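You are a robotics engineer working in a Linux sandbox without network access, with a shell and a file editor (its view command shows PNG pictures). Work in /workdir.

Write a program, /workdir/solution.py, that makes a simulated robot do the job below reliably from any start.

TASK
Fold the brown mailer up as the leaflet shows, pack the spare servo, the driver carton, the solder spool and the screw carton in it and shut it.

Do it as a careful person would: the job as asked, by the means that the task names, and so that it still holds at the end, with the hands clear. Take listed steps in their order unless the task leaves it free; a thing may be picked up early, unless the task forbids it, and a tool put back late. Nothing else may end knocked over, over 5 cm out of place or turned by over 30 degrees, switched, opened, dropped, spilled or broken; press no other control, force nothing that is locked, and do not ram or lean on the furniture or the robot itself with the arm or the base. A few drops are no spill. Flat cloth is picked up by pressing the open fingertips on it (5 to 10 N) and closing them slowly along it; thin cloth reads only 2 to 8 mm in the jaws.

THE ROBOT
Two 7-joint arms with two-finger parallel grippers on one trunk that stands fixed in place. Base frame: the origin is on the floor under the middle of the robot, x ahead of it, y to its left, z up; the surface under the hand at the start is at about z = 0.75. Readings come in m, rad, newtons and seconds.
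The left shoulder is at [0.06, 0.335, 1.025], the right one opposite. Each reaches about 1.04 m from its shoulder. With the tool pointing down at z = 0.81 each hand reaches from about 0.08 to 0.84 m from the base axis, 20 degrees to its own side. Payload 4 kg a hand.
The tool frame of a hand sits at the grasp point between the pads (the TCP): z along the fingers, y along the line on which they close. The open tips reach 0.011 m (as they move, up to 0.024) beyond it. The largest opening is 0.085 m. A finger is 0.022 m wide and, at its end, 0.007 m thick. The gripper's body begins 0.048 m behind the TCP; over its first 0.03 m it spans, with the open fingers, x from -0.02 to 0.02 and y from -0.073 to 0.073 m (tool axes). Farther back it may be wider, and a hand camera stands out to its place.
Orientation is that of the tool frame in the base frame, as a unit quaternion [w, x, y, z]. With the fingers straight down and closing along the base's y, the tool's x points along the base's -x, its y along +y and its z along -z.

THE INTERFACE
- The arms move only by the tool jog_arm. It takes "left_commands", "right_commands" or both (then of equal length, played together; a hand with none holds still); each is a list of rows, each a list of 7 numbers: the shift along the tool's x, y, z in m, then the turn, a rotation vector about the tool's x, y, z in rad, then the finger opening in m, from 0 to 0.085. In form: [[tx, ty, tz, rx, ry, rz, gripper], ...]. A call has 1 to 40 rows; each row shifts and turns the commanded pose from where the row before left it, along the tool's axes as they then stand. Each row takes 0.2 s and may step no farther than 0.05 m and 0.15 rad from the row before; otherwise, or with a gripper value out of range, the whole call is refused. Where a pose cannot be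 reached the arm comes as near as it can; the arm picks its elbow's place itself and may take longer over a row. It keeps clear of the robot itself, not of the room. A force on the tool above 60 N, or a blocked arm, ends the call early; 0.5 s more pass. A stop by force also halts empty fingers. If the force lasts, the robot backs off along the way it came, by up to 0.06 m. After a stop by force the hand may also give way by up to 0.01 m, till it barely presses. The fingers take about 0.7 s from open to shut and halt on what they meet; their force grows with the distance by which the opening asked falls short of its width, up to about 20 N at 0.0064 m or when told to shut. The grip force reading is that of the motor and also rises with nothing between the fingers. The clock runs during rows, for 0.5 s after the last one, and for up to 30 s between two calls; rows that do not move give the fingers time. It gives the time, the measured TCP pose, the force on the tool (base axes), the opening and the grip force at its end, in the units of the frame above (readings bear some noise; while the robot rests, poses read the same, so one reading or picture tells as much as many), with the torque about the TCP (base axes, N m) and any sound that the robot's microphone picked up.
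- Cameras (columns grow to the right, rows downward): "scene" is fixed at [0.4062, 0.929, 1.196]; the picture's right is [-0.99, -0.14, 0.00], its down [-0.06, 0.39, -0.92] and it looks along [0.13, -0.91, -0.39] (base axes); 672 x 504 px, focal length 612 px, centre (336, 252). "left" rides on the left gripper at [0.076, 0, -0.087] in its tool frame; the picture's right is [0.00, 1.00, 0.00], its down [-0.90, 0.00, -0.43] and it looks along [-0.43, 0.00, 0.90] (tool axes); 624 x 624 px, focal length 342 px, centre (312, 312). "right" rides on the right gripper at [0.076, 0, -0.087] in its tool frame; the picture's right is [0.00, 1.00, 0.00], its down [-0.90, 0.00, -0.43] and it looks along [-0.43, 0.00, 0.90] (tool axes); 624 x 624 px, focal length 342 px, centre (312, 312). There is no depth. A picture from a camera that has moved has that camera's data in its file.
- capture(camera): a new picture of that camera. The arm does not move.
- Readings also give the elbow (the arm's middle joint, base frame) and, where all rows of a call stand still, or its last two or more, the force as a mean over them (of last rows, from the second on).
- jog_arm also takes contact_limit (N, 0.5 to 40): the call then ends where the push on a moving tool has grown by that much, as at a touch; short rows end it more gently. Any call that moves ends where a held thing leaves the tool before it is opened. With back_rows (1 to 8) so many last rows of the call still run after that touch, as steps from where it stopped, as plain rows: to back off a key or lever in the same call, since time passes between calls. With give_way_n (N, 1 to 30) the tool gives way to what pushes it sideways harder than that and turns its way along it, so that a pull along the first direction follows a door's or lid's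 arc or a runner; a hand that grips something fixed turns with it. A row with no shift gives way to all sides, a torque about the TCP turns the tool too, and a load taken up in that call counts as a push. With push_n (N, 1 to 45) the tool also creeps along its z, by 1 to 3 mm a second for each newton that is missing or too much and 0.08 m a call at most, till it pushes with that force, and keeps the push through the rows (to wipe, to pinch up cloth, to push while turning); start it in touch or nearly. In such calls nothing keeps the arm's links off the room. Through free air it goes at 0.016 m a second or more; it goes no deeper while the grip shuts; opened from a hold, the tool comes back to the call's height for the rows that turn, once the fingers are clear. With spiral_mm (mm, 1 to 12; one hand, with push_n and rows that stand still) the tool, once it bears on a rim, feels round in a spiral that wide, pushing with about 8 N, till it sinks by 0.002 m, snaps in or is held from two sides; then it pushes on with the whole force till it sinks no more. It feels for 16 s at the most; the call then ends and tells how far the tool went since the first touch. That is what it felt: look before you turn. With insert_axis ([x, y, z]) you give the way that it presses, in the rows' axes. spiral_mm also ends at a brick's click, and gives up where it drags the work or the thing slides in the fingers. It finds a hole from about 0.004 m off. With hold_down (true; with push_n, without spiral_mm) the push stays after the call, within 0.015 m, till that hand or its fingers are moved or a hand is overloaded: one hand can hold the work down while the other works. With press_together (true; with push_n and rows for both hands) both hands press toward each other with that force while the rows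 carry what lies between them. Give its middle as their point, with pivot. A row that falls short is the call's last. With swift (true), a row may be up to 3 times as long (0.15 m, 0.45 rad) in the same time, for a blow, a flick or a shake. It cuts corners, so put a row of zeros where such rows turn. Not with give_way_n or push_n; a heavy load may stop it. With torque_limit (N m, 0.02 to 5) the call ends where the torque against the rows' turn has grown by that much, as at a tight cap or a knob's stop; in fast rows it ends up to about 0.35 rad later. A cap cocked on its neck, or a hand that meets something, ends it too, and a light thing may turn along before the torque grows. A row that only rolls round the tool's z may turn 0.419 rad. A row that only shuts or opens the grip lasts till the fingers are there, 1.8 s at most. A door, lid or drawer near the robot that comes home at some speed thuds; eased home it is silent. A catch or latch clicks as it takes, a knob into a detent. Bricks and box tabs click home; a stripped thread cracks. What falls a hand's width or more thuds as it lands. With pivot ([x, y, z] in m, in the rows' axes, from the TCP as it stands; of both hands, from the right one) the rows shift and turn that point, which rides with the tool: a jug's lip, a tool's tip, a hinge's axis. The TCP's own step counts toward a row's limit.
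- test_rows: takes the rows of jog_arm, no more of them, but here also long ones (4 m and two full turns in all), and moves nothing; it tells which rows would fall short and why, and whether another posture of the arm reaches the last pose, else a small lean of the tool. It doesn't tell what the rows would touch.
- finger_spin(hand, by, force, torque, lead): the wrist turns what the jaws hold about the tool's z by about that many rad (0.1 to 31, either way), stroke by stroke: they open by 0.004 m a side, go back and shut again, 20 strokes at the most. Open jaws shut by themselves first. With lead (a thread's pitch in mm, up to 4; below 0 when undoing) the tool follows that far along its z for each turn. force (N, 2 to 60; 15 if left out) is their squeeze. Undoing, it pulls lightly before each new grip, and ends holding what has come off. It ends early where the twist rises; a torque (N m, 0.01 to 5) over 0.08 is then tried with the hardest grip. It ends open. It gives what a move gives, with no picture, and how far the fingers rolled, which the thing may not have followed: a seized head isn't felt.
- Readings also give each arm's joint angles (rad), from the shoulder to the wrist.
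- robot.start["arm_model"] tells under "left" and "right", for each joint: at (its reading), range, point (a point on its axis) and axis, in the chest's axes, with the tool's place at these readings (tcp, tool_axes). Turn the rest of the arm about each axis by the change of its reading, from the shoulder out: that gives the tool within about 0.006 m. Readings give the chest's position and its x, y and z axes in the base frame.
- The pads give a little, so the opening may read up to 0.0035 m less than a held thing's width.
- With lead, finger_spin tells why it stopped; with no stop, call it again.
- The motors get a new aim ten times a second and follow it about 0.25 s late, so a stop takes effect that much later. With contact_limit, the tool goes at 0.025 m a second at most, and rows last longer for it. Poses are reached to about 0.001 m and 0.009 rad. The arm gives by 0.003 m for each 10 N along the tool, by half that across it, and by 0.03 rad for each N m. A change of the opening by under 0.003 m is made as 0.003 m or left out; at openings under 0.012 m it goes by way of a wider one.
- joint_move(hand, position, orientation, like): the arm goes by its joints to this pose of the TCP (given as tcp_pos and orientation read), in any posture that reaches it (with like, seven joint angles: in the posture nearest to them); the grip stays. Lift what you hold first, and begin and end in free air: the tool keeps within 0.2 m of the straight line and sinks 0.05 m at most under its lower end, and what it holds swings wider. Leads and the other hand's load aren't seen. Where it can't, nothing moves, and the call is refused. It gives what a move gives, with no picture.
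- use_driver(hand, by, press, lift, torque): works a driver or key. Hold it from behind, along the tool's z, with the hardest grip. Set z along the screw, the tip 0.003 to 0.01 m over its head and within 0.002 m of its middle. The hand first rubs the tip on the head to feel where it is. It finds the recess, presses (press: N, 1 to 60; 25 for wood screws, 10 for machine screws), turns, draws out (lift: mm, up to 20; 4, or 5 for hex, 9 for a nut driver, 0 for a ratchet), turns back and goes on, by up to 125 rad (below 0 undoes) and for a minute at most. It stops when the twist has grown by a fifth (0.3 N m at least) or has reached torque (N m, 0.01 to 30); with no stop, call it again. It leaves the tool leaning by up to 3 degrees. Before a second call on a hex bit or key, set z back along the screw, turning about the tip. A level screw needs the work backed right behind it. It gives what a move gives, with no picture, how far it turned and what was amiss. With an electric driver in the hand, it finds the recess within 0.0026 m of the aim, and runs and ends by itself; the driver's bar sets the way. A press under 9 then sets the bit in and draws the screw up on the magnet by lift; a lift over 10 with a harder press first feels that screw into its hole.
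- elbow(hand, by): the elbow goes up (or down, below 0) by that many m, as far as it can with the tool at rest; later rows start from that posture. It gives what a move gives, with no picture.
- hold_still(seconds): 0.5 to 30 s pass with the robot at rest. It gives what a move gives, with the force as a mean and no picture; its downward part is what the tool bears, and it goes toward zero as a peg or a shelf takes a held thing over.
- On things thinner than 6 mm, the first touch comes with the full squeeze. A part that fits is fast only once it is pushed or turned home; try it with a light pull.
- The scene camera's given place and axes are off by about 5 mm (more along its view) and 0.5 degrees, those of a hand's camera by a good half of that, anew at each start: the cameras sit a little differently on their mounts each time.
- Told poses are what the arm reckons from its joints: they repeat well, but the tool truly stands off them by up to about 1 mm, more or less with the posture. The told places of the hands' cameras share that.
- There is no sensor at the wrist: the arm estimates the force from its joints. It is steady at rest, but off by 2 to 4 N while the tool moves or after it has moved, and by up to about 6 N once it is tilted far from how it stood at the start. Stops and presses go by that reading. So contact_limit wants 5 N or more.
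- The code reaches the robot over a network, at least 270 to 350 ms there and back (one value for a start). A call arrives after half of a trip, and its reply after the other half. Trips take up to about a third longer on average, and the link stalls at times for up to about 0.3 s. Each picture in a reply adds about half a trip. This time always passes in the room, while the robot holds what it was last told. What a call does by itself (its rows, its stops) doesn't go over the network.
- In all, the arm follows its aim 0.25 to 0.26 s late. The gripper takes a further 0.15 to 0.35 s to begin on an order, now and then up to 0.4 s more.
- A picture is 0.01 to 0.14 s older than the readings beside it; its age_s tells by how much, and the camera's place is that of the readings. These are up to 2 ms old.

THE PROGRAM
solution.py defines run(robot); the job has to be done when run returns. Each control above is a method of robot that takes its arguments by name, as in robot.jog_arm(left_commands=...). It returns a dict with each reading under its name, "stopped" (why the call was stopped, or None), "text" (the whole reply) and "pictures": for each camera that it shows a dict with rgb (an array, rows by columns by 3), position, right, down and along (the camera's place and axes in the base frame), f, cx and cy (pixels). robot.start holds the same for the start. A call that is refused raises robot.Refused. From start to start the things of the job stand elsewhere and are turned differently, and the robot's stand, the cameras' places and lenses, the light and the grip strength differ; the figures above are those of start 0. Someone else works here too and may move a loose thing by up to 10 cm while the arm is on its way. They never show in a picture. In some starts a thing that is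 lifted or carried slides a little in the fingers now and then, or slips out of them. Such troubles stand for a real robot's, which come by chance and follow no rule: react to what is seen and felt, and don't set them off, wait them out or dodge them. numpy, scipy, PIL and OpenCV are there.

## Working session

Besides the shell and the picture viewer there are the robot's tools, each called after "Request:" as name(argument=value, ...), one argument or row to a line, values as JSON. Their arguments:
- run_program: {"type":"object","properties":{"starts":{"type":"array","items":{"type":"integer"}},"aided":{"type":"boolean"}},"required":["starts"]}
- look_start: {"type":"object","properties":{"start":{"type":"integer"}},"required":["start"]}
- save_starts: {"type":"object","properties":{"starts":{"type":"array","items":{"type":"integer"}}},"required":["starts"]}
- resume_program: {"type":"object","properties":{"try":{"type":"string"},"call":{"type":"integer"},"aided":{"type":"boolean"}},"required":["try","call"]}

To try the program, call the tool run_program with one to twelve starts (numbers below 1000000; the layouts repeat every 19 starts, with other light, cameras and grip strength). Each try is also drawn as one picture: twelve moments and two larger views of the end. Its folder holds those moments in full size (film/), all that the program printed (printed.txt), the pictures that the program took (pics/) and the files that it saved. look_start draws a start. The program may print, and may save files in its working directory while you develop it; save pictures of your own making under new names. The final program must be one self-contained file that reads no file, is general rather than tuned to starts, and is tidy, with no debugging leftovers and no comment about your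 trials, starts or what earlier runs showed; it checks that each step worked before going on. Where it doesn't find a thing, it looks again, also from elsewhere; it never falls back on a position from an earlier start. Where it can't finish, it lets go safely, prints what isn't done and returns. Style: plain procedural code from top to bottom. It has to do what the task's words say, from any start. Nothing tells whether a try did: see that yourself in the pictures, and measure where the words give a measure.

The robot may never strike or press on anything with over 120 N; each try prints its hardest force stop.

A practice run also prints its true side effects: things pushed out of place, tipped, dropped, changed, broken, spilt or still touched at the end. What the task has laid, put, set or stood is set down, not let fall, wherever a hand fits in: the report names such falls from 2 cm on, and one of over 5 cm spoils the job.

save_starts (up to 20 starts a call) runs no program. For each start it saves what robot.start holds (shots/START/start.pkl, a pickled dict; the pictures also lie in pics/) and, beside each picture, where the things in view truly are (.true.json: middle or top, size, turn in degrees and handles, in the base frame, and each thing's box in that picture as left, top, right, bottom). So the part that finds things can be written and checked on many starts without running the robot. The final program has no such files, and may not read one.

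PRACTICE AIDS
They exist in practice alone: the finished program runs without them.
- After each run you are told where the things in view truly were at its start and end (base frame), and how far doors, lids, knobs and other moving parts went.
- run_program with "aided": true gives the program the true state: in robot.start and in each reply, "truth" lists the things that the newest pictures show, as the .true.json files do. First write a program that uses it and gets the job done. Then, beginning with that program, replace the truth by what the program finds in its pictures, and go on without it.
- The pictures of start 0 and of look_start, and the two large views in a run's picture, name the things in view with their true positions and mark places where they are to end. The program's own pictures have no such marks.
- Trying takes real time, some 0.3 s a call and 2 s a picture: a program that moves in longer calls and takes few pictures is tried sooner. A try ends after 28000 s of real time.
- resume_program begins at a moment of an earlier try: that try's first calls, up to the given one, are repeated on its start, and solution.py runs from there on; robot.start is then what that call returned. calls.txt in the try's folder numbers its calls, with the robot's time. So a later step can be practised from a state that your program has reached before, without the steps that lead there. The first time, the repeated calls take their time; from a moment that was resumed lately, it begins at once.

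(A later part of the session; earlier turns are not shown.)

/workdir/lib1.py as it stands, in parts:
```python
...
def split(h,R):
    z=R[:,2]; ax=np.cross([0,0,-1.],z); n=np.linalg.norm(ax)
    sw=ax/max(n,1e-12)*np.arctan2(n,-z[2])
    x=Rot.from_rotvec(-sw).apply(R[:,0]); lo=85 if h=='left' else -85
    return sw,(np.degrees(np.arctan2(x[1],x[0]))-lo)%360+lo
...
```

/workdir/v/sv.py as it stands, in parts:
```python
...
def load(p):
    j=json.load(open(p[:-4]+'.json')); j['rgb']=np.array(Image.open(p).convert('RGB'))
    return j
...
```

View /workdir/t.png

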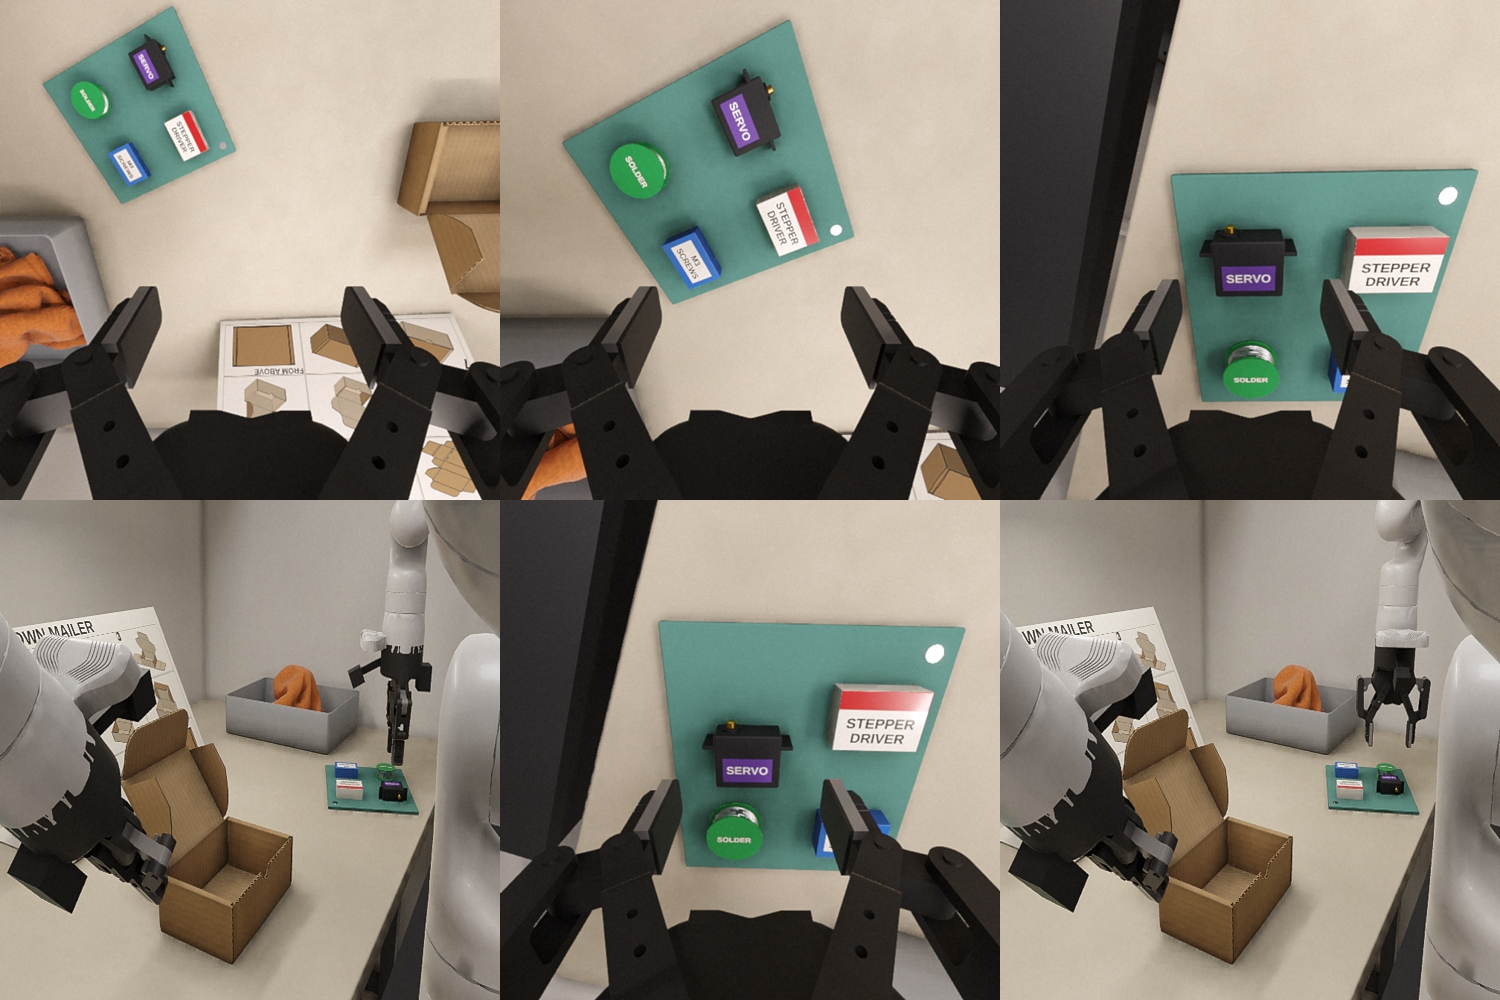

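```bash
cd /workdir; cat mkx.py; cat src/d_survey.py | sed -n 1,151p; python3 - <<'E'
import pickle,glob
f=sorted(glob.glob('shots/*/start.pkl'))[0]
s=pickle.load(open(f,'rb'))
for j in s['arm_model']['right']['joints'] if 'joints' in s['arm_model']['right'] else s['arm_model']['right'].items(): print(j)
E
```

```text
"mkx.py RUN look_call step : experiment build; x.py defines exp()"
import sys,glob,pickle,base64,zlib,numpy as np
src=''.join(open(f).read() for f in sorted(glob.glob('src/[a-x]_*.py')))
d='runs/'+sys.argv[1]
st=open(f'{d}/state{sys.argv[2]}.txt').read()
open('solution.py','w').write(src+open('dev.py').read()+open('x.py').read()+f'''
STATE={st!r}
def run(robot):
    S.update(robot=_Robot(robot), reply=robot.start)
    s,b,_N[0]=pickle.loads(zlib.decompress(base64.b64decode(STATE))); LOOSE.update(s.pop('loose',{{}})); S.update(s); BOX.update(b); S['room']=S['room'].astype(np.float32)
    S['mounts']={{h:np.r_[m,0,0][:8] for h,m in S['mounts'].items()}}
    try: exp()
    except Exception as e: log('FAIL',traceback.format_exc()[-500:]); print('FAIL',e)
''')
compile(open('solution.py').read(),'s','exec')

# ---------------------------------------------------------------- finding the mailer and the free room

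LOOKOUTS = {'left': (380, 250, 1200), 'right': (380, -130, 1200)}
POSTURES = {'left': [-0.66, 0.26, -1.22, 1.23, 0.25, 1.81, 2.65], 'right': [0.98, 0.17, 0.55, 1.19, -0.09, 1.8, 2.69]}
MAP_X, MAP_Y = np.arange(0, 900, 3.0), np.arange(-480, 720, 3.0)
PLACE_SPREAD = {'x': 20, 'y': 20, 'yaw': 10}


def take_view(hand):
    return make_view(hand, S['robot'].capture(camera=hand)['pictures'][hand])


def middle_of_blank():
    origin, axes = box_frame()
    return origin + axes @ (0, 45, 0)


def overhead():
    """Poses from which both cameras see all of the mailer."""
    x, y, _ = middle_of_blank()
    x, y = np.clip(x, 340, 470), np.clip(y, 60, 220)
    return {'left': [table_pose(x, y + 160, 240, 85)], 'right': [table_pose(x, y - 140, 240, 85)]}


def fit_mailer(views, creases):
    """Fits the mailer's place and the given creases (name: least and greatest angle) to the views."""
    refine(views, BOX, PLACE_SPREAD, reaches=(6, 3))
    for name, (low, high) in creases.items():
        now = np.clip(BOX[name], low, high)
        angles = np.r_[np.arange(now, low - 1, -4), np.arange(now + 4, high + 1, 4)]
        score = np.array([agreement(views, {**BOX, name: angle}) for angle in angles])
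        BOX[name] = angles[np.argmax(score - 2 * np.abs(angles - now))]
    return refine(views, BOX, {**PLACE_SPREAD, **dict.fromkeys(creases, 10)})


def look(creases=None, hands=HANDS):
    """Finds the mailer anew from where the hands are. Tells whether it lay where it was thought to."""
    before = dict(BOX)
    for attempt in range(3):
        views = [mark_card(take_view(hand)) for hand in hands]
        fits = []
        for span, turn in ((0, 0), (36, 15), (132, 60 * (attempt + 1))):
            BOX.update(before)
            if span:
                search(views, BOX, span, turn)
            fits.append((fit_mailer(views, {**LOOSE, **(creases or {})}), dict(BOX)))
            if fits[-1][0] > 0.75:
                break
        quality, best = max(fits, key=lambda fit: fit[0])
        if quality > 0.5:
            BOX.update(best)
            return np.hypot(BOX['x'] - before['x'], BOX['y'] - before['y']) + abs(wrap(BOX['yaw'] - before['yaw'])) < 8
        BOX.update(before)
        move({hand: [raised(hand, 200 + 40 * attempt)] for hand in hands}, settle=1)
    raise Trouble('the mailer cannot be made out')


def find_blank(views):
    """The flat blank is the largest patch of card colour."""
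    card = sum(top_view(view, view['card'], MAP_X, MAP_Y) for view in views) > 0.6
    card = cv2.morphologyEx(np.uint8(card), cv2.MORPH_OPEN, np.ones((7, 7)))
    count, _, stats, centres = cv2.connectedComponentsWithStats(card)
    if count < 2:
        return False
    column, row = centres[1 + stats[1:, cv2.CC_STAT_AREA].argmax()].astype(int)
    BOX.update(x=MAP_X[row], y=MAP_Y[column], yaw=0)
    search(views, BOX, 84, 180)
    return refine(views, BOX, PLACE_SPREAD, reaches=(12, 6, 4)) > 0.25


def views_all_round():
    """Pictures of the blank with each wrist turned three ways; they tell how the cameras sit."""
    x, y, _ = middle_of_blank()
    x, views = np.clip(x, 380, 460), []
    for hand, other, side, y in (('left', 'right', 1, np.clip(y, 120, 300)), ('right', 'left', -1, np.clip(y, 0, 110))):
        move({other: [table_pose(380, y - side * 320, 380, 85)]})
        for turn, height in ((0, 235), (90, 270), (180, 235)):
            move({hand: [table_pose(x, y, height, 85, 180 + side * turn)]}, settle=1)
            views.append(mark_card(take_view(hand)))
        move({hand: [table_pose(380, y + side * 260, 380, 85)]})
    return views


def steepness(view):
    light = cv2.GaussianBlur(np.log(view['rgb'] + 8), (0, 0), 1)
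    return np.hypot(cv2.Sobel(light, -1, 1, 0), cv2.Sobel(light, -1, 0, 1)).max(2) / 8


def near_edge(views, blank):
    """The table's near edge is the last long line across the map before the blank's middle."""
    line, seen = 0, 0
    for view in views:
        counts = ~blank & (np.abs(MAP_Y - 60) < 420) & (top_view(view, view['rgb'], MAP_X, MAP_Y).max(2) > 0)
        line += np.where(counts, np.minimum(top_view(view, steepness(view), MAP_X, MAP_Y), 0.025), 0).sum(1)
        seen += counts.sum(1)
    rows = np.flatnonzero((line > 0.018 * seen) & (seen > 40) & (MAP_X < BOX['x']))
    if len(rows) == 0:
        raise Trouble('the edge of the table was not found')
    return MAP_X[rows[-1]] - 6


def map_table(views):
    """Notes the table's near edge and how far each spot is from anything that stands on the table."""
    blank = np.zeros((len(MAP_X), len(MAP_Y)), np.uint8)
    for corners, _, _ in mailer_shape(BOX):
        cv2.fillPoly(blank, [np.int32(np.round((corners[:len(corners) // 2, 1::-1] - (MAP_Y[0], MAP_X[0])) / 3))], 1)
    blank = cv2.dilate(blank, cv2.getStructuringElement(cv2.MORPH_ELLIPSE, (9, 9))) > 0
    S['edge'] = near_edge(views[:2], blank)
    on_table = (MAP_X > S['edge'] + 12)[:, None]
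    free, teal = blank | ~on_table, np.zeros_like(blank)
    for view in views:
        tint = view['warmth'] - S['table warmth'][view['hand']]
        plain = (steepness(view) < 0.02) & (tint > -0.08) & (tint < 0.12) & (view['hidden'] == 0)
        bare = np.uint8((top_view(view, np.float32(plain), MAP_X, MAP_Y) > 0.9) & on_table)
        _, parts = cv2.connectedComponents(cv2.morphologyEx(bare, cv2.MORPH_OPEN, np.ones((3, 3))), connectivity=4)
        free |= np.isin(parts, parts[blank & (parts > 0)])
        teal |= (top_view(view, np.float32((tint < -0.4) & (view['hidden'] == 0)), MAP_X, MAP_Y) > 0.9) & on_table
    _, things, stats, _ = cv2.connectedComponentsWithStats(np.uint8(~free | (teal & blank)))
    taken = (things > 0) & (stats[things, cv2.CC_STAT_AREA] > 60)
    for shoulder in SHOULDERS.values():
        taken |= np.hypot(MAP_X[:, None] - shoulder[0], MAP_Y - shoulder[1]) < 70
    inside, outside = (cv2.distanceTransform(np.uint8(m), cv2.DIST_L2, 5) for m in (taken, ~taken))
    S['room'] = 3 * (outside - inside)


def room(points):
    """The distance from table points to the nearest thing that is in the way."""
    rows = np.clip(((points[..., 0] - MAP_X[0]) / 3 + 0.5).astype(int), 0, len(MAP_X) - 1)
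    columns = np.clip(((points[..., 1] - MAP_Y[0]) / 3 + 0.5).astype(int), 0, len(MAP_Y) - 1)
    return S['room'][rows, columns]


def survey():
    for hand in HANDS:
        take_reply(S['robot'].joint_move(hand=hand, position=[c / 1000 for c in LOOKOUTS[hand]],
                                         orientation=[0, 0, 1, 0], like=POSTURES[hand]))
    S['aim'] = {hand: (*measured(hand), 85) for hand in HANDS}
    for ahead in (0, 50, -40):
        move({hand: [(np.add(LOOKOUTS[hand], (ahead, 0, 0)), DOWN, 85)] for hand in HANDS}, settle=1)
        S['mounts'] = {hand: np.zeros(8) for hand in HANDS}
        views = [take_view(hand) for hand in HANDS]
        S['table warmth'] = {view['hand']: np.percentile(top_view(view, view['warmth'], MAP_X[100:205], MAP_Y[110:290]), 35)
                             for view in views}
        if not find_blank([mark_card(view) for view in views]):
            continue
        views += views_all_round()
        if refine(views, BOX, PLACE_SPREAD, reaches=(12, 5, 2.5, 2.5), calibrate=True) > 0.75:
            return map_table(views)
    raise Trouble('the flat mailer was not found')

('at', [0.08517, 0.38013, -0.60528, 1.46276, 0.21694, 1.36712, 2.44154])
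('range', [[-3.05433, 3.05433], [-2.19911, 2.19911], [-3.05433, 3.05433], [0.03491, 2.53073], [-3.05433, 3.05433], [-2.04204, 2.04204], [-3.05433, 3.05433]])
('point', [[0.06, -0.33, -0.1284], [0.0605, -0.3354, 0.0], [0.1388, -0.3351, 0.1954], [0.2127, -0.3235, 0.3921], [0.3649, -0.1869, 0.3511], [0.444, -0.1199, 0.3296], [0.4438, -0.1198, 0.1621]])
('axis', [[0.0, 0.0, 1.0], [-0.085, 0.9964, 0.0], [-0.3696, -0.0315, -0.9286], [-0.5965, 0.7744, 0.2111], [-0.7482, -0.6317, 0.2031], [-0.645, 0.7642, 0.0004], [0.0009, 0.0003, 1.0]])
('slides', [False, False, False, False, False, False, False])
('tcp', [0.4436, -0.1198, 0.0201])
('tool_axes', [[-1.0, -0.0011, 0.0009], [-0.0011, 1.0, -0.0003], [-0.0009, -0.0003, -1.0]])
```

```bash
cd /workdir; cat src/f_fold.py
```

```text
# ---------------------------------------------------------------- folding
# A side is -1 (left) or 1 (right). One hand holds the mailer down while the other folds.

def hands_for(side):
    """The hand that works on a side, and the one that holds."""
    return HANDS if side < 0 else HANDS[::-1]


def beside(side):
    """Over one side of the mailer, looking down at it."""
    return pose((side * 170, -40, 150), (-side, 0, 0), leaning(side, 0, 30))


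def stand_by(paths, creases=None):
    """Goes along paths that depend on the mailer's place, and again if it has moved meanwhile."""
    for _ in range(4):
        move(paths(), settle=1)
        if look(creases):
            return
    raise Trouble('the mailer does not lie still')


def press(hand, at, newtons, against=0):
    """Presses the fingertips on card, braced against a push along v; `at` gives the pose for a height."""
    low = 3 + 11 * abs(at(0)[1][2, 0])
    move({hand: [at(low + 45), at(low + 7)]})
    move({hand: [at(low - 6)]}, step=5, settle=1)
    for _ in range(4):
        excess = felt(hand) - (0, against, newtons)
        if np.abs(excess[1:]).max() < 3:
            break
        move({hand: [shifted(S['aim'][hand], np.clip(excess / (2.4, 2.2, 2.9), -6, 6))]}, step=4, settle=1)
    if felt(hand)[2] < newtons / 2 or measured(hand)[0][2] > at(low + 5)[0][2]:
        raise Trouble('the fingertips do not bear on the card')


def kink_edge(hand, way, crease, length, u, tail):
    """Pushes on the edge of a flat panel and, keeping the push, lifts it by friction about its crease.

    A first lift leaves the panel a little raised, so that the second has the edge well up on the finger.
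    That one goes on through the tail's points (distance from the crease, height).
    """
    def at(out, z):
        return pose((u, way * (crease + slid + out + 11), z), TO_FRONT)

    def arc():
        return [at((length - 15) * c, (length - 6) * s - 1) for s, c in map(sincos, np.linspace(0, 33, 8))]

    slid = 0
    move({hand: [at(length + 9, 70), at(length + 9, 10)]})
    move({hand: [at(length + 9, -2.5)]}, step=5, settle=1)
    for _ in range(3):
        move({hand: [at(length - 15, -2.5)]}, step=5, settle=1)
        slid = np.clip(way * fingertips(hand)[1] - 11 - crease - length, -16, 4)
    move({hand: arc() + [at(length + 16, 24), at(length + 16, 5), at(length + 10, -1.5), at(length - 15, -1.5)]}, step=7, settle=2)
    move({hand: arc() + [at(*point) for point in tail]}, step=7)


def on_wall(way, angle, radius, camera, lean=0):
    """Fingertips against the outside of the front (way -1) or back (way 1) wall."""
    s, c = sincos(angle)
    ls, lc = sincos(lean)
    return pose((25, way * (54 + radius * c + 1.5 * s + 11 * lc), 1.5 + radius * s - 1.5 * c - 11 * ls),
                camera, leaning(0, way, lean))


def fold_front_wall():
    """Card springs back, so each wall is folded well past upright and held there for a while."""
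    def holding(z):
        return pose((0, 20, z), TO_BACK, leaning(0, 1, 31), 85)

    def pushing(v, z):
        return pose((25, v, z), TO_FRONT)

    move({'left': [holding(150)]})
    stand_by(lambda: {'left': [holding(150)], 'right': [pushing(-135, 130)]})
    for attempt in range(3):
        press('left', holding, 30, 8)
        kink_edge('right', -1, 54, 58, 25, [(34, 35), (31, 42), (26, 47)])
        move({'right': [on_wall(-1, a, 42, TO_FRONT) for a in np.linspace(90, 153 + 3 * attempt, 10)]}, step=8)
        wait(20)
        move({'right': [on_wall(-1, a, 42, TO_FRONT) for a in np.linspace(140, 85, 6)]
              + [pushing(-100, 45), pushing(-135, 130)]}, step=12)
        move({'left': [holding(20), holding(150)]}, settle=1)
        BOX.update({'front': 87, ('front ear', -1): -8, ('front ear', 1): -8})
        look({'front': (0, 110)})
        if BOX['front'] > 52:
            return BOX.update(front=87)
    raise Trouble('the front wall does not stay up')


def lift_flap():
    """Stands the tuck flap up, so that the lid and back wall can be raised by it."""
    def holding(z):
        """One finger is on the base, the other stands before the front wall and keeps the blank from sliding."""
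        return pose((0, np.interp(z, (16, 50), (-13, -30)), z), (-1, 0, 0), leaning(1, 0, 30), 85)

    move({'left': [pose((-120, 200, 180), TO_BACK, leaning(0, 1, 10)), pose((-60, 260, 160), TO_FRONT)]})
    for _ in range(3):
        move({'left': [pose((0, 270, 140), TO_FRONT)], 'right': [holding(130)]})
        press('right', holding, 16)
        kink_edge('left', 1, 214.5, 55, 0, [(22, 24), (0, 26)])
        move({'left': [pose((0, 262, 30), TO_FRONT), pose((0, 266, 80), TO_FRONT)]}, step=15)
        move({'right': [holding(16), holding(50), holding(120)]})
        BOX['flap'] = 56
        move({'left': [pose((-40, 240, 170), (1, 0, 0), opening=66)], 'right': [on_side_panel(130)]}, settle=1)
        look({'flap': (0, 90), 'lid': (0, 40)})
        if BOX['flap'] > 38:
            return
    raise Trouble('the tuck flap did not come up')


def on_side_panel(z):
    return pose((168, 0, z), (-1, 0, 0), leaning(1, 0, 30), 70)


def raise_back_wall():
    """Pinches the flap and swings it, taut, about the back wall's crease."""
    def on_flap(angle, opening=0):
        lean = np.interp(angle, (100, 145), (0, 15))
        (s, c), (ls, lc) = sincos(angle), sincos(lean)
        return pose((25, 54 + 163 * c - 22 * ls, 163 * s + 22 * lc), (1, 0, 0), leaning(0, -1, lean), opening)

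    first = max(0, BOX['back'] + 0.64 * BOX['lid'] - 3)
    above = [shifted(on_flap(first, 66), (0, np.interp(first, (0, 30), (15, 0)), z)) for z in (58, 0)]
    move({'left': [raised('left', above[0][0][2] - TABLE)] + above})
    move({'left': [on_flap(first, 30), on_flap(first)]}, step=5, settle=4)
    if grip_width('left') < 1:
        raise Trouble('the tuck flap was not caught')
    move({'left': [on_flap(a) for a in np.arange(first + 5, 131, 5)]}, step=18)
    wait(2)
    if grip_width('left') < 1:
        raise Trouble('the tuck flap slipped from the fingers')
    move({'left': [on_flap(a) for a in np.arange(124, 75, -6)]}, step=20)
    move({'left': [on_flap(76, 50)] * 4 + [shifted(on_flap(76, 50), (0, 0, 70))]})


def fold_back_wall():
    def behind(v, z, lean=20):
        return pose((25, v, z), TO_BACK, leaning(0, 1, lean))

    for attempt in range(3):
        if BOX['back'] + BOX['lid'] + BOX['flap'] < 30:
            lift_flap()
        press('right', on_side_panel, 26)
        if BOX['back'] < 50:
            raise_back_wall()
        else:
            move({'left': [raised('left', 255)]})
        arc = [on_wall(1, angle, radius, TO_BACK, lean)
               for angle, radius, lean in ((85, 48, 20), (100, 47, 18), (120, 45, 8), (135, 45, 0), (147, 45, 0))]
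        move({'left': [pose((25, 110, 255), (1, 0, 0)), behind(200, 230, 0), behind(180, 70)]})
        move({'left': arc}, step=10)
        move({'left': [on_wall(1, angle, 45, TO_BACK) for angle in (155, 162 + 2 * attempt)]}, step=5)
        wait(25)
        move({'left': arc[::-1] + [behind(110, 70)]}, step=10)
        move({'left': [behind(170, 90), pose((-190, 170, 150), TO_BACK), beside(-1)]})
        move({'right': [on_side_panel(20), on_side_panel(100), beside(1)]}, settle=1)
        BOX.update({'back': 91, 'lid': 1, 'flap': 4, ('back ear', -1): -24, ('back ear', 1): -24})
        look({'back': (0, 110), 'front': (60, 110)})
        if BOX['back'] > 78:
            return LOOSE.update(back=(74, 98), lid=(-6, 6))
    raise Trouble('the back wall does not stay up')


def on_front_wall(side, height=0, opening=0, back=0):
    """The holding hand astride the front wall, while a side is worked on."""
    s, c = sincos(30)
    slant = min(back, 60) * sincos(BOX['front'])[1]
    return pose((-side * (16 + back * s), -54 - slant, 8.5 + height + back * c),
                (side, 0, 0), leaning(-side, 0, 30), opening)


def has_sprung(side):
    """Whether a side wall that was locked has come open again."""
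    return ('outer', side) in LOOSE and BOX['outer', side] < 73


def take_hold(side):
    """Pinches the front wall, slides the mailer to where that side has room, and presses it down."""
    worker, keeper = hands_for(side)
    for _ in range(3):
        stand_by(lambda: {keeper: [on_front_wall(side, 2, 30, 130)], worker: [beside(side)]}, {'front': (65, 105)})
        if has_sprung(-1) or has_sprung(1):
            raise Trouble('a side wall has sprung open')
        move({keeper: [on_front_wall(side, 2, 30, back) for back in (70, 8, 0)]}, step=20)
        move({keeper: [on_front_wall(side, 2)]}, settle=4)
        if 1 < grip_width(keeper) < 6:
            break
        let_go(side)
    else:
        raise Trouble('the front wall was not caught')
    needed = [(u, v) for u in (-95, 95) for v in (-70, 0, 100, 200)]
    for s in (-1, 1):
        out = 100 if BOX['outer', s] > 80 else 234 if s == side else 210
        needed += [(s * out, v) for v in range(-56, 57, 14)] + [(s * (out - 22), v) for v in (-100, -80, 80, 100)]
    here = np.array([BOX['x'], BOX['y'], BOX['yaw']])
    way = np.r_[best_station(needed, (378, 335 if side > 0 else 170), max(372, S['edge'] + 85)) - here[:2], wrap(WORK_YAW - here[2])]
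    path = []
    for t in np.linspace(0, 1, 2 + int(np.linalg.norm(way * (1, 1, 3)) / 14)):
        BOX.update(zip(('x', 'y', 'yaw'), here + t * way), front=90)
        path.append((on_front_wall(side, 2), beside(side)))
    move({keeper: [p[0] for p in path], worker: [p[1] for p in path]})
    move({keeper: [on_front_wall(side, -7)]}, step=4, settle=1)
    look(hands=[worker])


def let_go(side):
    worker, keeper = hands_for(side)
    move({keeper: [on_front_wall(side, 1)] + [on_front_wall(side, 1, 26)] * 3
          + [on_front_wall(side, 2, 26, back) for back in (60, 130)]}, step=25)
    move({keeper: [beside(-side)], worker: [beside(side)]}, settle=1)


def while_held(side, *folds):
    take_hold(side)
    for fold in folds:
        fold(side)
    let_go(side)
    look()


def fold_ears(side):
    """Kinks both ears of a side inward, then drives open fingers between them to fold them far over."""
    worker = hands_for(side)[0]
    ears = ('front ear', side), ('back ear', side)

    def at(out, v, z=14, opening=0):
        return pose((side * out, v, z), (-side, 0, 0), leaning(side, 0, 55), opening)

    def kink(way):
        return [at(74 + 38 * c, way * (62 - 38 * s)) for s, c in map(sincos, (0, 20, 40, 55))]

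    for _ in range(2):
        move({worker: [at(150, -95, 80), at(112, -90)]})
        move({worker: kink(-1)}, step=10)
        move({worker: [at(110, -50), at(150, -50, 22), at(150, 94, 22), at(112, 94)]}, step=25)
        move({worker: kink(1)}, step=10)
        move({worker: [at(110, 50), at(150, 50, 22), at(150, 0, 22, 70)]}, step=25, settle=2)
        move({worker: [at(115, 0, 14, 70), at(90, 0, 14, 44), at(70, 0, 14, 44), at(50, 0, 14, 50)]}, step=8)
        wait(3)
        move({worker: [at(120, 0, 14, 50), at(160, 0, 60, 50)]}, step=15)
        move({worker: [beside(side)]}, settle=1)
        BOX.update(dict.fromkeys(ears, 87))
        look(dict.fromkeys(ears, (-28, 92)), [worker])
        if min(BOX[ear] for ear in ears) > 30:
            return BOX.update(dict.fromkeys(ears, 87))
    raise Trouble('an ear does not stay folded in')


def by_lid(side, out, v, opening=46):
    """Open fingers that reach in from a side, level with the lid's wing."""
    return pose((side * (out + 6), 57 + v, 100), (-side, 0, 0), leaning(side, 0, 55), opening)


def right_back_wall(side):
    """Nudges the back wall upright; while it leans back, its ears keep the side walls from locking."""
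    worker = hands_for(side)[0]
    move({worker: [by_lid(side, 150, 8), by_lid(side, 80, 8)]})
    move({worker: [by_lid(side, 80, -38)]}, step=10, settle=15)
    move({worker: [by_lid(side, 80, -4), by_lid(side, 150, -4), beside(side)]}, step=15)


def seat_tabs(side):
    """Presses firmly on the top of a rolled side wall, which snaps its tabs home."""
    worker = hands_for(side)[0]

    def on_top(z, v=15):
        return pose((side * 77.5, v, 58.5 + z), TO_FRONT, leaning(0, -1, 15))

    move({worker: [on_top(50, -10)]})
    press(worker, on_top, 29)
    move({worker: [on_top(15), on_top(40, -10), beside(side)]}, settle=1)
    BOX.update({('top', side): 92, ('inner', side): 87})
    look({('outer', side): (0, 95)}, [worker])


def roll_side(side):
    """Sweeps a side wall up, rolls its inner wall over the ears and pinches the tabs into their slots."""
    worker, keeper = hands_for(side)
    chain = {('outer', side): 90, ('top', side): 80, ('inner', side): 100}

    def at(out, z, lean, opening, across, along, v, nod):
        """Puts a point of the hand, given from between the fingertips, at (out, z)."""
        (s, c), (ns, nc) = sincos(lean), sincos(nod)
        return pose((side * (out + across * c - along * s), v, z - across * s - along * c),
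                    TO_FRONT, (-side * s * nc, ns, -c * nc), opening)

    def under(out, z, opening=0):
        return at(out, z, 40, opening, opening / 2 + 13, 6, -8, 0)

    def sweeping(angle):
        (s, c), radius = sincos(angle), np.interp(angle, (40, 70), (99, 92))
        return under(83 + radius * c, 1.5 + radius * s, np.interp(angle, (70, 80, 90), (0, 15, 36)))

    def astride(out, z, opening, lean=0, v=15, nod=15):
        return at(out, z, lean, opening, -opening / 2, 0, v, nod)

    def tipped(angle):
        """The holding hand, tipping the mailer about its far edge so that a finger fits under this side."""
        origin, axes = box_frame()
        place, tool, _ = on_front_wall(side)
        edge, turn = origin + axes @ (-side * 83, 0, 0), rot(axes @ (0, -side, 0), angle)
        return edge + turn @ (place - edge), turn @ tool, 0

    if ('outer', side) in LOOSE and BOX['outer', side] > 80:
        return seat_tabs(side)
    for _ in range(3):
        if ('outer', -side) not in LOOSE:
            right_back_wall(side)
        move({worker: [under(215, 90)], keeper: [on_front_wall(side, -3), tipped(0)]})
        move({worker: [under(222, z) for z in (60, 40, 21)], keeper: [tipped(a) for a in (3, 6, 8)]}, step=20, settle=1)
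        free = felt(worker)
        move({worker: [under(189, 21)]}, step=15, settle=1)
        if side * (felt(worker) - free)[0] > 7:
            raise Trouble('the finger did not get under a side wall')
        move({keeper: [tipped(a) for a in (5, 2, 0)] + [on_front_wall(side, -4), on_front_wall(side, -7)]})
        move({worker: [sweeping(a) for a in range(20, 111, 10)]}, step=10)
        move({worker: [astride(85, 48, 36, 38, -4, 3), astride(85, 40, 40, 20, 6, 10), astride(85, 25, 46)]}, step=5)
        move({worker: [astride(85, 13, 38)]}, step=4, settle=2)
        move({worker: [astride(85, 13, 26), astride(85, 14, 18), astride(83, 15, 8), astride(79.5, 16, 0)]},
             step=2, settle=8)
        shut = grip_width(worker) < 11.5
        move({worker: [astride(89, 16, 20)]}, step=5, settle=4)
        move({worker: [astride(90, 50, 22, 0, 5), astride(90, 95, 22, 0, -10)]}, step=20)
        move({worker: [beside(side)]}, settle=1)
        BOX.update(chain)
        look({('outer', side): (0, 95)}, [worker])
        if shut and BOX['outer', side] > 80:
            LOOSE['outer', side] = (42, 90)
            return seat_tabs(side)
    raise Trouble('a side wall does not lock in its slots')


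def fold_wing(side):
    """Pushes a lid wing round with shut fingers, then squeezes it flat on the lid so that it stays square."""
    worker = hands_for(side)[0]

    def path(opening, *points):
        set_back = max(0, 100 * sincos(BOX['back'])[1] - 42 * sincos(BOX['lid'])[0] - 4)
        return {worker: [by_lid(side, out, v + set_back, opening) for out, v in points]}

    if BOX['wing', side] > 80:
        return
    for _ in range(2):
        move(path(0, (150, -40), (150, 24), (106, 24)))
        move(path(0, (104, -2), (96, -16), (84, -26), (72, -30), (58, -30), (46, -26)), step=8, settle=3)
        move(path(0, (80, -28), (125, -20)), step=15)
        move({worker: path(46, (150, -10))[worker] + [shifted(beside(side), opening=46)]}, settle=1)
        BOX['wing', side] = 74
        look({('wing', side): (0, 95)}, [worker])
        move(path(46, (150, -10), (125, -7)))
        move(path(46, (95, -7), (76, -7), (55, -2), (38, -2)), step=8)
        move(path(0, (38, -2)), settle=16)
        doubled = 4.5 < grip_width(worker) < 11
        move(path(46, *[(38, -3)] * 4, (80, -5), (150, -10)), step=12)
        move({worker: [beside(side)]}, settle=1)
        BOX['wing', side] = 95 if doubled else 50
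        look({('wing', side): (0, 95)}, [worker])
        if doubled and BOX['wing', side] > 70:
            return BOX.update({('wing', side): 95})
        BOX['wing', side] = min(BOX['wing', side], 70)
    raise Trouble('a lid wing does not stay folded')


def lean_lid_back(side):
    """Takes the lid back by its flap; this creases the flap and clears the opening."""
    worker = hands_for(side)[0]

    def on_flap(back, lean, opening=0, above=0):
        (s, c), (ls, lc) = sincos(back), sincos(lean)
        return pose((0, 57 + 105 * s - 33 * ls, 59.5 + 105 * c + 33 * lc + above),
                    (-side, 0, 0), leaning(0, -1, lean), opening)

    for _ in range(2):
        first = max(2, -BOX['lid'])
        move({worker: [pose((side * 170, 20, 250), (-side, 0, 0), opening=70), on_flap(first, 0, 70, 50), on_flap(first, 0, 70)]})
        move({worker: [on_flap(first, 0)]}, settle=5)
        move({worker: list(map(on_flap, np.linspace(first + 8, 85, 9), np.linspace(3, 25, 9)))
              + list(map(on_flap, np.linspace(80, 42, 5), np.linspace(24, 14, 5)))}, step=12)
        move({worker: [on_flap(42, 14, 50)] * 4
              + [on_flap(42, 8, 50, 60), pose((side * 170, 60, 230), (-side, 0, 0)), beside(side)]}, settle=1)
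        BOX.update(lid=-42, flap=56)
        look({'lid': (-70, 10), 'flap': (0, 80)}, [worker])
        if BOX['lid'] < -25:
            return LOOSE.update(lid=(-60, -20), flap=(35, 75))
    raise Trouble('the lid does not stay back')
```

```bash
cd /workdir; grep -h "press right \[.* 2[0-9]\.\|press left \[.* 2[0-9]\.\|press .* 3[0-9]\.[0-9]\] \[" runs/07[0-3]_*/log.txt | awk '{print}' | grep " [56][0-9]\.[0-9]\]$" | head -60; python3 - <<'E'
import json,glob,numpy as np
for d in sorted(glob.glob('shots/*'),key=lambda s:int(s.split('/')[1])):
    T={}
    for f in glob.glob(d+'/pics/*.true.json')+glob.glob(d+'/*.true.json'):
        j=json.load(open(f))
        for t in (j if isinstance(j,list) else j.get('things',[])): T[t['name']]=t
    out=[]
    for n in ('spare servo','driver carton','solder spool','screw carton'):
        if n in T:
            c=1000*np.array(T[n].get('centre',T[n].get('middle'))[:2]); out.append(f"{c.round()} {np.hypot(c[0]-60,c[1]+335):.0f}")
    print(d,*out)
E
```

```text
  press left [-1.2 -0.7 27.1] [-76.2  15.6  62.5]
  press right [ 2.1 -0.6 26.3] [75.5 14.9 65.5]
  press left [-1.  -0.8 28.6] [-74.6  15.   60.3]
  press right [ 1.3 -1.1 26.1] [76.7 14.8 62.6]
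  press left [-0.5 -1.8 26.3] [-75.5  15.3  62.4]
  press right [ 2.7 -1.5 27.4] [75.6 16.4 63.3]
  press left [ 0.5 -1.8 28.1] [-73.8  15.8  60.5]
  press right [ 3.2 -1.8 27.3] [75.2 14.4 62.6]
  press left [-1.3 -0.7 28.2] [-76.   14.3  62.2]
  press right [ 1.9 -0.7 25.7] [75.4 15.8 62.9]
  press left [ 1.2 -0.9 27.3] [-71.5  15.7  56.2]
  press left [-0.6 -2.7 26.8] [-74.8  15.5  62.6]
  press right [ 1.9 -0.9 27.9] [83.9 13.7 62.5]
  press left [-0.4 -2.7 27.1] [-75.6  15.3  62.8]
  press right [ 1.2 -1.1 25.4] [76.6 16.  62.3]
shots/0 [610. -79.] 607 [ 554. -142.] 530 [542. -19.] 576 [486. -82.] 495
shots/1 [ 368. -221.] 328 [ 286. -205.] 261 [ 386. -133.] 384 [ 304. -116.] 328
shots/2 [ 308. -164.] 301 [337. -85.] 373 [ 393. -195.] 361 [ 422. -116.] 423
shots/3 [ 328. -287.] 272 [ 334. -204.] 304 [ 418. -293.] 360 [ 423. -210.] 384
shots/4 [ 276. -123.] 303 [356. -97.] 380 [ 303. -208.] 274 [ 383. -183.] 357
shots/5 [503. -59.] 522 [ 507. -143.] 486 [413. -64.] 445 [ 417. -148.] 403
shots/6 [ 545. -168.] 513 [ 545. -252.] 492 [ 455. -168.] 429 [ 455. -252.] 404
shots/7 [ 457. -166.] 431 [ 378. -136.] 375 [488. -81.] 498 [409. -52.] 449
shots/8 [431. -74.] 454 [ 432. -158.] 412 [341. -75.] 383 [ 342. -159.] 332
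shots/9 [ 541. -204.] 499 [ 480. -262.] 426 [ 478. -139.] 462 [ 418. -198.] 383
shots/10 [ 267. -248.] 225 [ 344. -215.] 308 [ 302. -331.] 242 [ 379. -298.] 321
shots/11 [ 514. -151.] 490 [ 514. -235.] 465 [ 424. -151.] 408 [ 424. -235.] 377
shots/12 [ 590. -243.] 538 [ 585. -327.] 525 [ 500. -238.] 451 [ 495. -322.] 435
shots/13 [ 285. -270.] 234 [ 278. -187.] 263 [ 374. -263.] 322 [ 368. -179.] 345
shots/14 [445. -59.] 474 [ 452. -142.] 437 [355. -66.] 399 [ 362. -150.] 354
shots/15 [ 361. -260.] 310 [ 346. -177.] 327 [ 449. -245.] 399 [ 435. -162.] 413
shots/16 [ 446. -197.] 410 [ 447. -281.] 391 [ 356. -198.] 326 [ 357. -282.] 302
shots/17 [447. -89.] 459 [531. -97.] 528 [ 439. -179.] 410 [ 522. -186.] 485
shots/18 [ 458. -118.] 453 [ 451. -202.] 413 [ 369. -110.] 382 [ 361. -194.] 332
```

```bash
cd /workdir; python3 - <<'E'
import json,glob,numpy as np
last=None
fs=sorted(glob.glob('runs/073_start32/pics/*'))
print(len(fs),[f for f in fs if 'true' in f][:3])
for d in sorted(glob.glob('shots/*'),key=lambda s:int(s.split('/')[1])):
    T={}
    for f in glob.glob(d+'/pics/*.true.json')+glob.glob(d+'/*.true.json'):
        j=json.load(open(f))
        for t in (j if isinstance(j,list) else j.get('things',[])): T[t['name']]=t
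    print(d,[(n,(1000*np.array(t['centre'])).round().tolist(),round(t['yaw'])) for n,t in T.items() if 'leaf' in n])
print([ (n,t.get('size')) for n,t in T.items() if 'mailer' not in n or n=='brown mailer'])
E
sed -n '1,/^#2/p' runs/073_start32/log.txt | cut -c1-200; cat src/e_place.py
```

```text
190 []
shots/0 []
shots/1 []
shots/2 []
shots/3 []
shots/4 []
shots/5 []
shots/6 []
shots/7 [('mailer leaflet', [750.0, 238.0, 883.0], -90)]
shots/8 []
shots/9 []
shots/10 []
shots/11 []
shots/12 []
shots/13 [('mailer leaflet', [757.0, 31.0, 883.0], -80)]
shots/14 []
shots/15 []
shots/16 []
shots/17 []
shots/18 [('mailer leaflet', [753.0, 198.0, 883.0], -72)]
[('brown mailer', [0.166, 0.108, 0.003]), ('spare servo', [0.054, 0.036, 0.02]), ('driver carton', [0.05, 0.036, 0.017]), ('solder spool', [0.04, 0.04, 0.018]), ('screw carton', [0.048, 0.032, 0.017])]
#0 find the flat mailer call 0 t=0
   !!3 head pan, tilt: [0.173, 0.974]
   !!6 head pan, tilt: [0.173, 0.974]
   !!7 head pan, tilt: [0.173, 0.974]
   !!9 head pan, tilt: [0.173, 0.974]
   !!11 head pan, tilt: [0.173, 0.974]
   !!13 head pan, tilt: [0.173, 0.974]
   !!14 head pan, tilt: [0.173, 0.974]
   !!15 head pan, tilt: [0.173, 0.974]
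   !!16 head pan, tilt: [0.173, 0.974]
   !!18 head pan, tilt: [0.173, 0.974]
   !!19 head pan, tilt: [0.173, 0.974]
   !!21 head pan, tilt: [0.173, 0.974]
   !!22 head pan, tilt: [0.173, 0.974]
   !!24 head pan, tilt: [0.173, 0.974]
   !!25 head pan, tilt: [0.173, 0.974]
   !!26 head pan, tilt: [0.173, 0.974]
   !!27 head pan, tilt: [0.173, 0.974]
 edge 189.0 err 0.5,-1.1,-0.2 | 
#1 slide it to where there is room call 27 t=65
   !!28 head pan, tilt: [0.173, 0.974]
   !!29 head pan, tilt: [0.173, 0.974]
   !!30 head pan, tilt: [0.173, 0.974]
   !!31 head pan, tilt: [0.173, 0.974]
 look@33 q0.88 (351,163,28)  err 0.7,-0.4,-0.3 | 
   !!34 head pan, tilt: [0.173, 0.974]
   !!35 head pan, tilt: [0.173, 0.974]
   !!36 head pan, tilt: [0.173, 0.974]
   !!37 head pan, tilt: [0.173, 0.974]
   !!38 head pan, tilt: [0.173, 0.974]
   !!39 head pan, tilt: [0.173, 0.974]
 look@41 q0.96 (402,149,-18)  err 1.6,-0.0,-0.4 | 
   !!42 head pan, tilt: [0.173, 0.974]
 look@44 q0.96 (402,149,-18)  err 1.5,-0.5,-0.5 | 
   !!45 head pan, tilt: [0.173, 0.974]
   !!46 head pan, tilt: [0.173, 0.974]
   !!47 head pan, tilt: [0.173, 0.974]
   !!48 head pan, tilt: [0.173, 0.974]
   !!49 head pan, tilt: [0.173, 0.974]
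   !!50 head pan, tilt: [0.173, 0.974]
 look@52 q0.94 (336,144,-90) MOVED  err 1.2,0.5,0.1 | 
#2 fold up the front wall call 52 t=108

# ---------------------------------------------------------------- sliding the blank into place

WORK_YAW = -90
# Opposite corners between an ear and a side wall, for the left and the right fingertips.
CAGES = [((su * 130, sv * 55), (-su * 130, -sv * 55)) for su in (-1, 1) for sv in (-1, 1)]
FLAT_OUTLINE = np.vstack([along_outline(panel[3], 14)[0] for name, panel in PANELS.items() if name != 'base'])


def turned_flat(points, yaw):
    return np.asarray(points, float) @ rot(UP, yaw)[:2, :2].T


def best_station(needed, wish, least_x):
    """The place nearest the wished one where the needed points (mailer's frame) have room."""
    places = np.stack(np.meshgrid(np.arange(least_x, 480, 4.0), np.arange(130, 320, 4.0)), -1).reshape(-1, 2)
    lack = np.maximum(0, 6 - room(places[:, None] + turned_flat(needed, WORK_YAW))).max(1)
    return places[np.argmin(20 * lack + np.linalg.norm(places - wish, axis=1))]


def in_corner(corner, yaw, gap):
    """From the blank's middle to shut, upright fingertips that stand a gap off both edges of a corner."""
    normals = turned_flat(np.diag(np.sign(corner)), yaw)
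    return turned_flat(corner, yaw) + (np.abs(normals) @ (11, 7) + gap) @ normals


def cage_margin(cage, yaw, places):
    """By how much both hands have table, room and reach when the blank lies at these places."""
    offsets = [in_corner(corner, yaw, 4) for corner in cage]
    margin = offsets[0][1] - offsets[1][1]
    for hand, offset in zip(HANDS, offsets):
        tip = places + offset
        out = np.linalg.norm(tip - SHOULDERS[hand], axis=-1)
        for limit in (tip[..., 0] - S['edge'] - 8, room(tip) - 12, room(tip + (22, 0)) - 12, out - 230, 730 - out):
            margin = np.minimum(margin, limit)
    return margin


def plan_slides(station):
    """The cheapest way to the station from each state (cage, yaw, x, y) of a grid."""
    axes = (np.arange(-180, 180, 5), station[0] + np.arange(-120, 230, 12), station[1] + np.arange(-300, 230, 12))
    places = np.stack(np.meshgrid(*axes[1:], indexing='ij'), -1)
    cost, allowed = [], []
    for yaw in axes[0]:
        outline = places[:, :, None] + turned_flat(FLAT_OUTLINE, yaw)
        clear, overhang = room(outline).min(2), np.maximum(0, S['edge'] - outline[..., 0].min(2))
        borne = places[..., 0] + turned_flat((0, 45), yaw)[0] > S['edge'] + 45
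        cost.append(1 + (np.maximum(0, 20 - clear) / 4) ** 2 + overhang / 60)
        allowed.append([(cage_margin(cage, yaw, places) > 6) & borne & (clear > -20) for cage in CAGES])
    allowed = np.swapaxes(allowed, 0, 1)
    allowed[:, :, -1] = allowed[:, :, :, -1] = False
    cost = np.broadcast_to(cost, allowed.shape).ravel()
    nodes, links = np.arange(allowed.size).reshape(allowed.shape), []
    steps = [(0, a - 1, b - 1, c - 1) for a, b, c in np.ndindex(3, 3, 3)][14:] + [(k, 0, 0, 0) for k in (1, 2)]
    for step in steps:
        both = allowed & np.roll(allowed, step, (0, 1, 2, 3))
        a, b = nodes[both], np.roll(nodes, step, (0, 1, 2, 3))[both]
        length = np.linalg.norm(np.multiply(step[1:], (16, 12, 12)))
        links.append((a, b, length * (cost[a] + cost[b]) / 2 + 400 * bool(step[0])))
    a, b, weight = map(np.concatenate, zip(*links))
    goals = nodes[:, (WORK_YAW + 180) // 5, 10, 25]
    distance, following, _ = dijkstra(csr_matrix((weight, (a, b)), (nodes.size,) * 2), directed=False,
                                      indices=goals, return_predecessors=True, min_only=True)
    return axes, distance.reshape(nodes.shape), following


def next_slide(plan):
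    """The cage and the path (yaw, x, y) of the first slide from where the blank lies."""
    axes, distance, following = plan
    here = np.array([BOX['yaw'], BOX['x'], BOX['y']])
    away = np.sqrt((3 * wrap(axes[0] - here[0]))[:, None, None] ** 2
                   + (axes[1] - here[1])[:, None] ** 2 + (axes[2] - here[2]) ** 2)
    margins = np.array([cage_margin(cage, here[0], here[1:]) for cage in CAGES]).reshape(-1, 1, 1, 1)
    total = np.where((away < 30) & (margins > -4), distance + 25 * away + 300 * np.maximum(0, -margins), np.inf)
    if not np.isfinite(total.min()):
        raise Trouble('there is no free way to slide the blank')
    node, path = total.argmin(), [here]
    cage = np.unravel_index(node, total.shape)[0]
    while node >= 0 and np.unravel_index(node, total.shape)[0] == cage:
        path.append([axis[i] for axis, i in zip(axes, np.unravel_index(node, total.shape)[1:])])
        node = following[node]
    path = np.array(path)
    path[:, 0] = np.unwrap(path[:, 0], period=360)
    path[1:-1] = (path[:-2] + path[1:-1] + path[2:]) / 3
    return CAGES[cage], path


def caged(cage, path, gap, heights):
    return {hand: [table_pose(*(state[1:] + in_corner(corner, state[0], gap)), height)
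                   for state in path for height in heights] for hand, corner in zip(HANDS, cage)}


def place_blank():
    """Slides the blank, held between two fingertips, to where there is room to fold it.

    The fingertips bear lightly on the table, or they would ride up on the card.
    """
    fingers = [(u, v) for u in (-15, 15) for v in (300, -140)]
    station = best_station(np.vstack([1.03 * FLAT_OUTLINE, fingers]), (370, 150), S['edge'] + 130)
    plan = plan_slides(station)
    for n in range(12):
        off = np.array([BOX['x'] - station[0], BOX['y'] - station[1], wrap(BOX['yaw'] - WORK_YAW)])
        if (np.abs(off) < np.array([5, 10, 4]) * (1 + n / 3)).all():
            return
        cage, path = next_slide(plan)
        move(caged(cage, path[:1], 7, (130, 50)), settle=1)
        if look():
            path[0] = path[0, 0] + wrap(BOX['yaw'] - path[0, 0]), BOX['x'], BOX['y']
            move(caged(cage, path[:1], 7, (10,)), step=20)
            move(caged(cage, path[:1], 7, (-2, -2)), step=6)
            move(caged(cage, path[:1], 0, (-2,)), step=4)
            move(caged(cage, path, 0, (-2,)), step=22, settle=1)
            BOX.update(zip(('yaw', 'x', 'y'), path[-1]))
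            move(caged(cage, path[-1:], 7, (-2, -2, 20)), step=10)
        move({hand: [raised(hand, 130)] + path for hand, path in overhead().items()}, settle=1)
        look()
    raise Trouble('the blank could not be slid into place')
```

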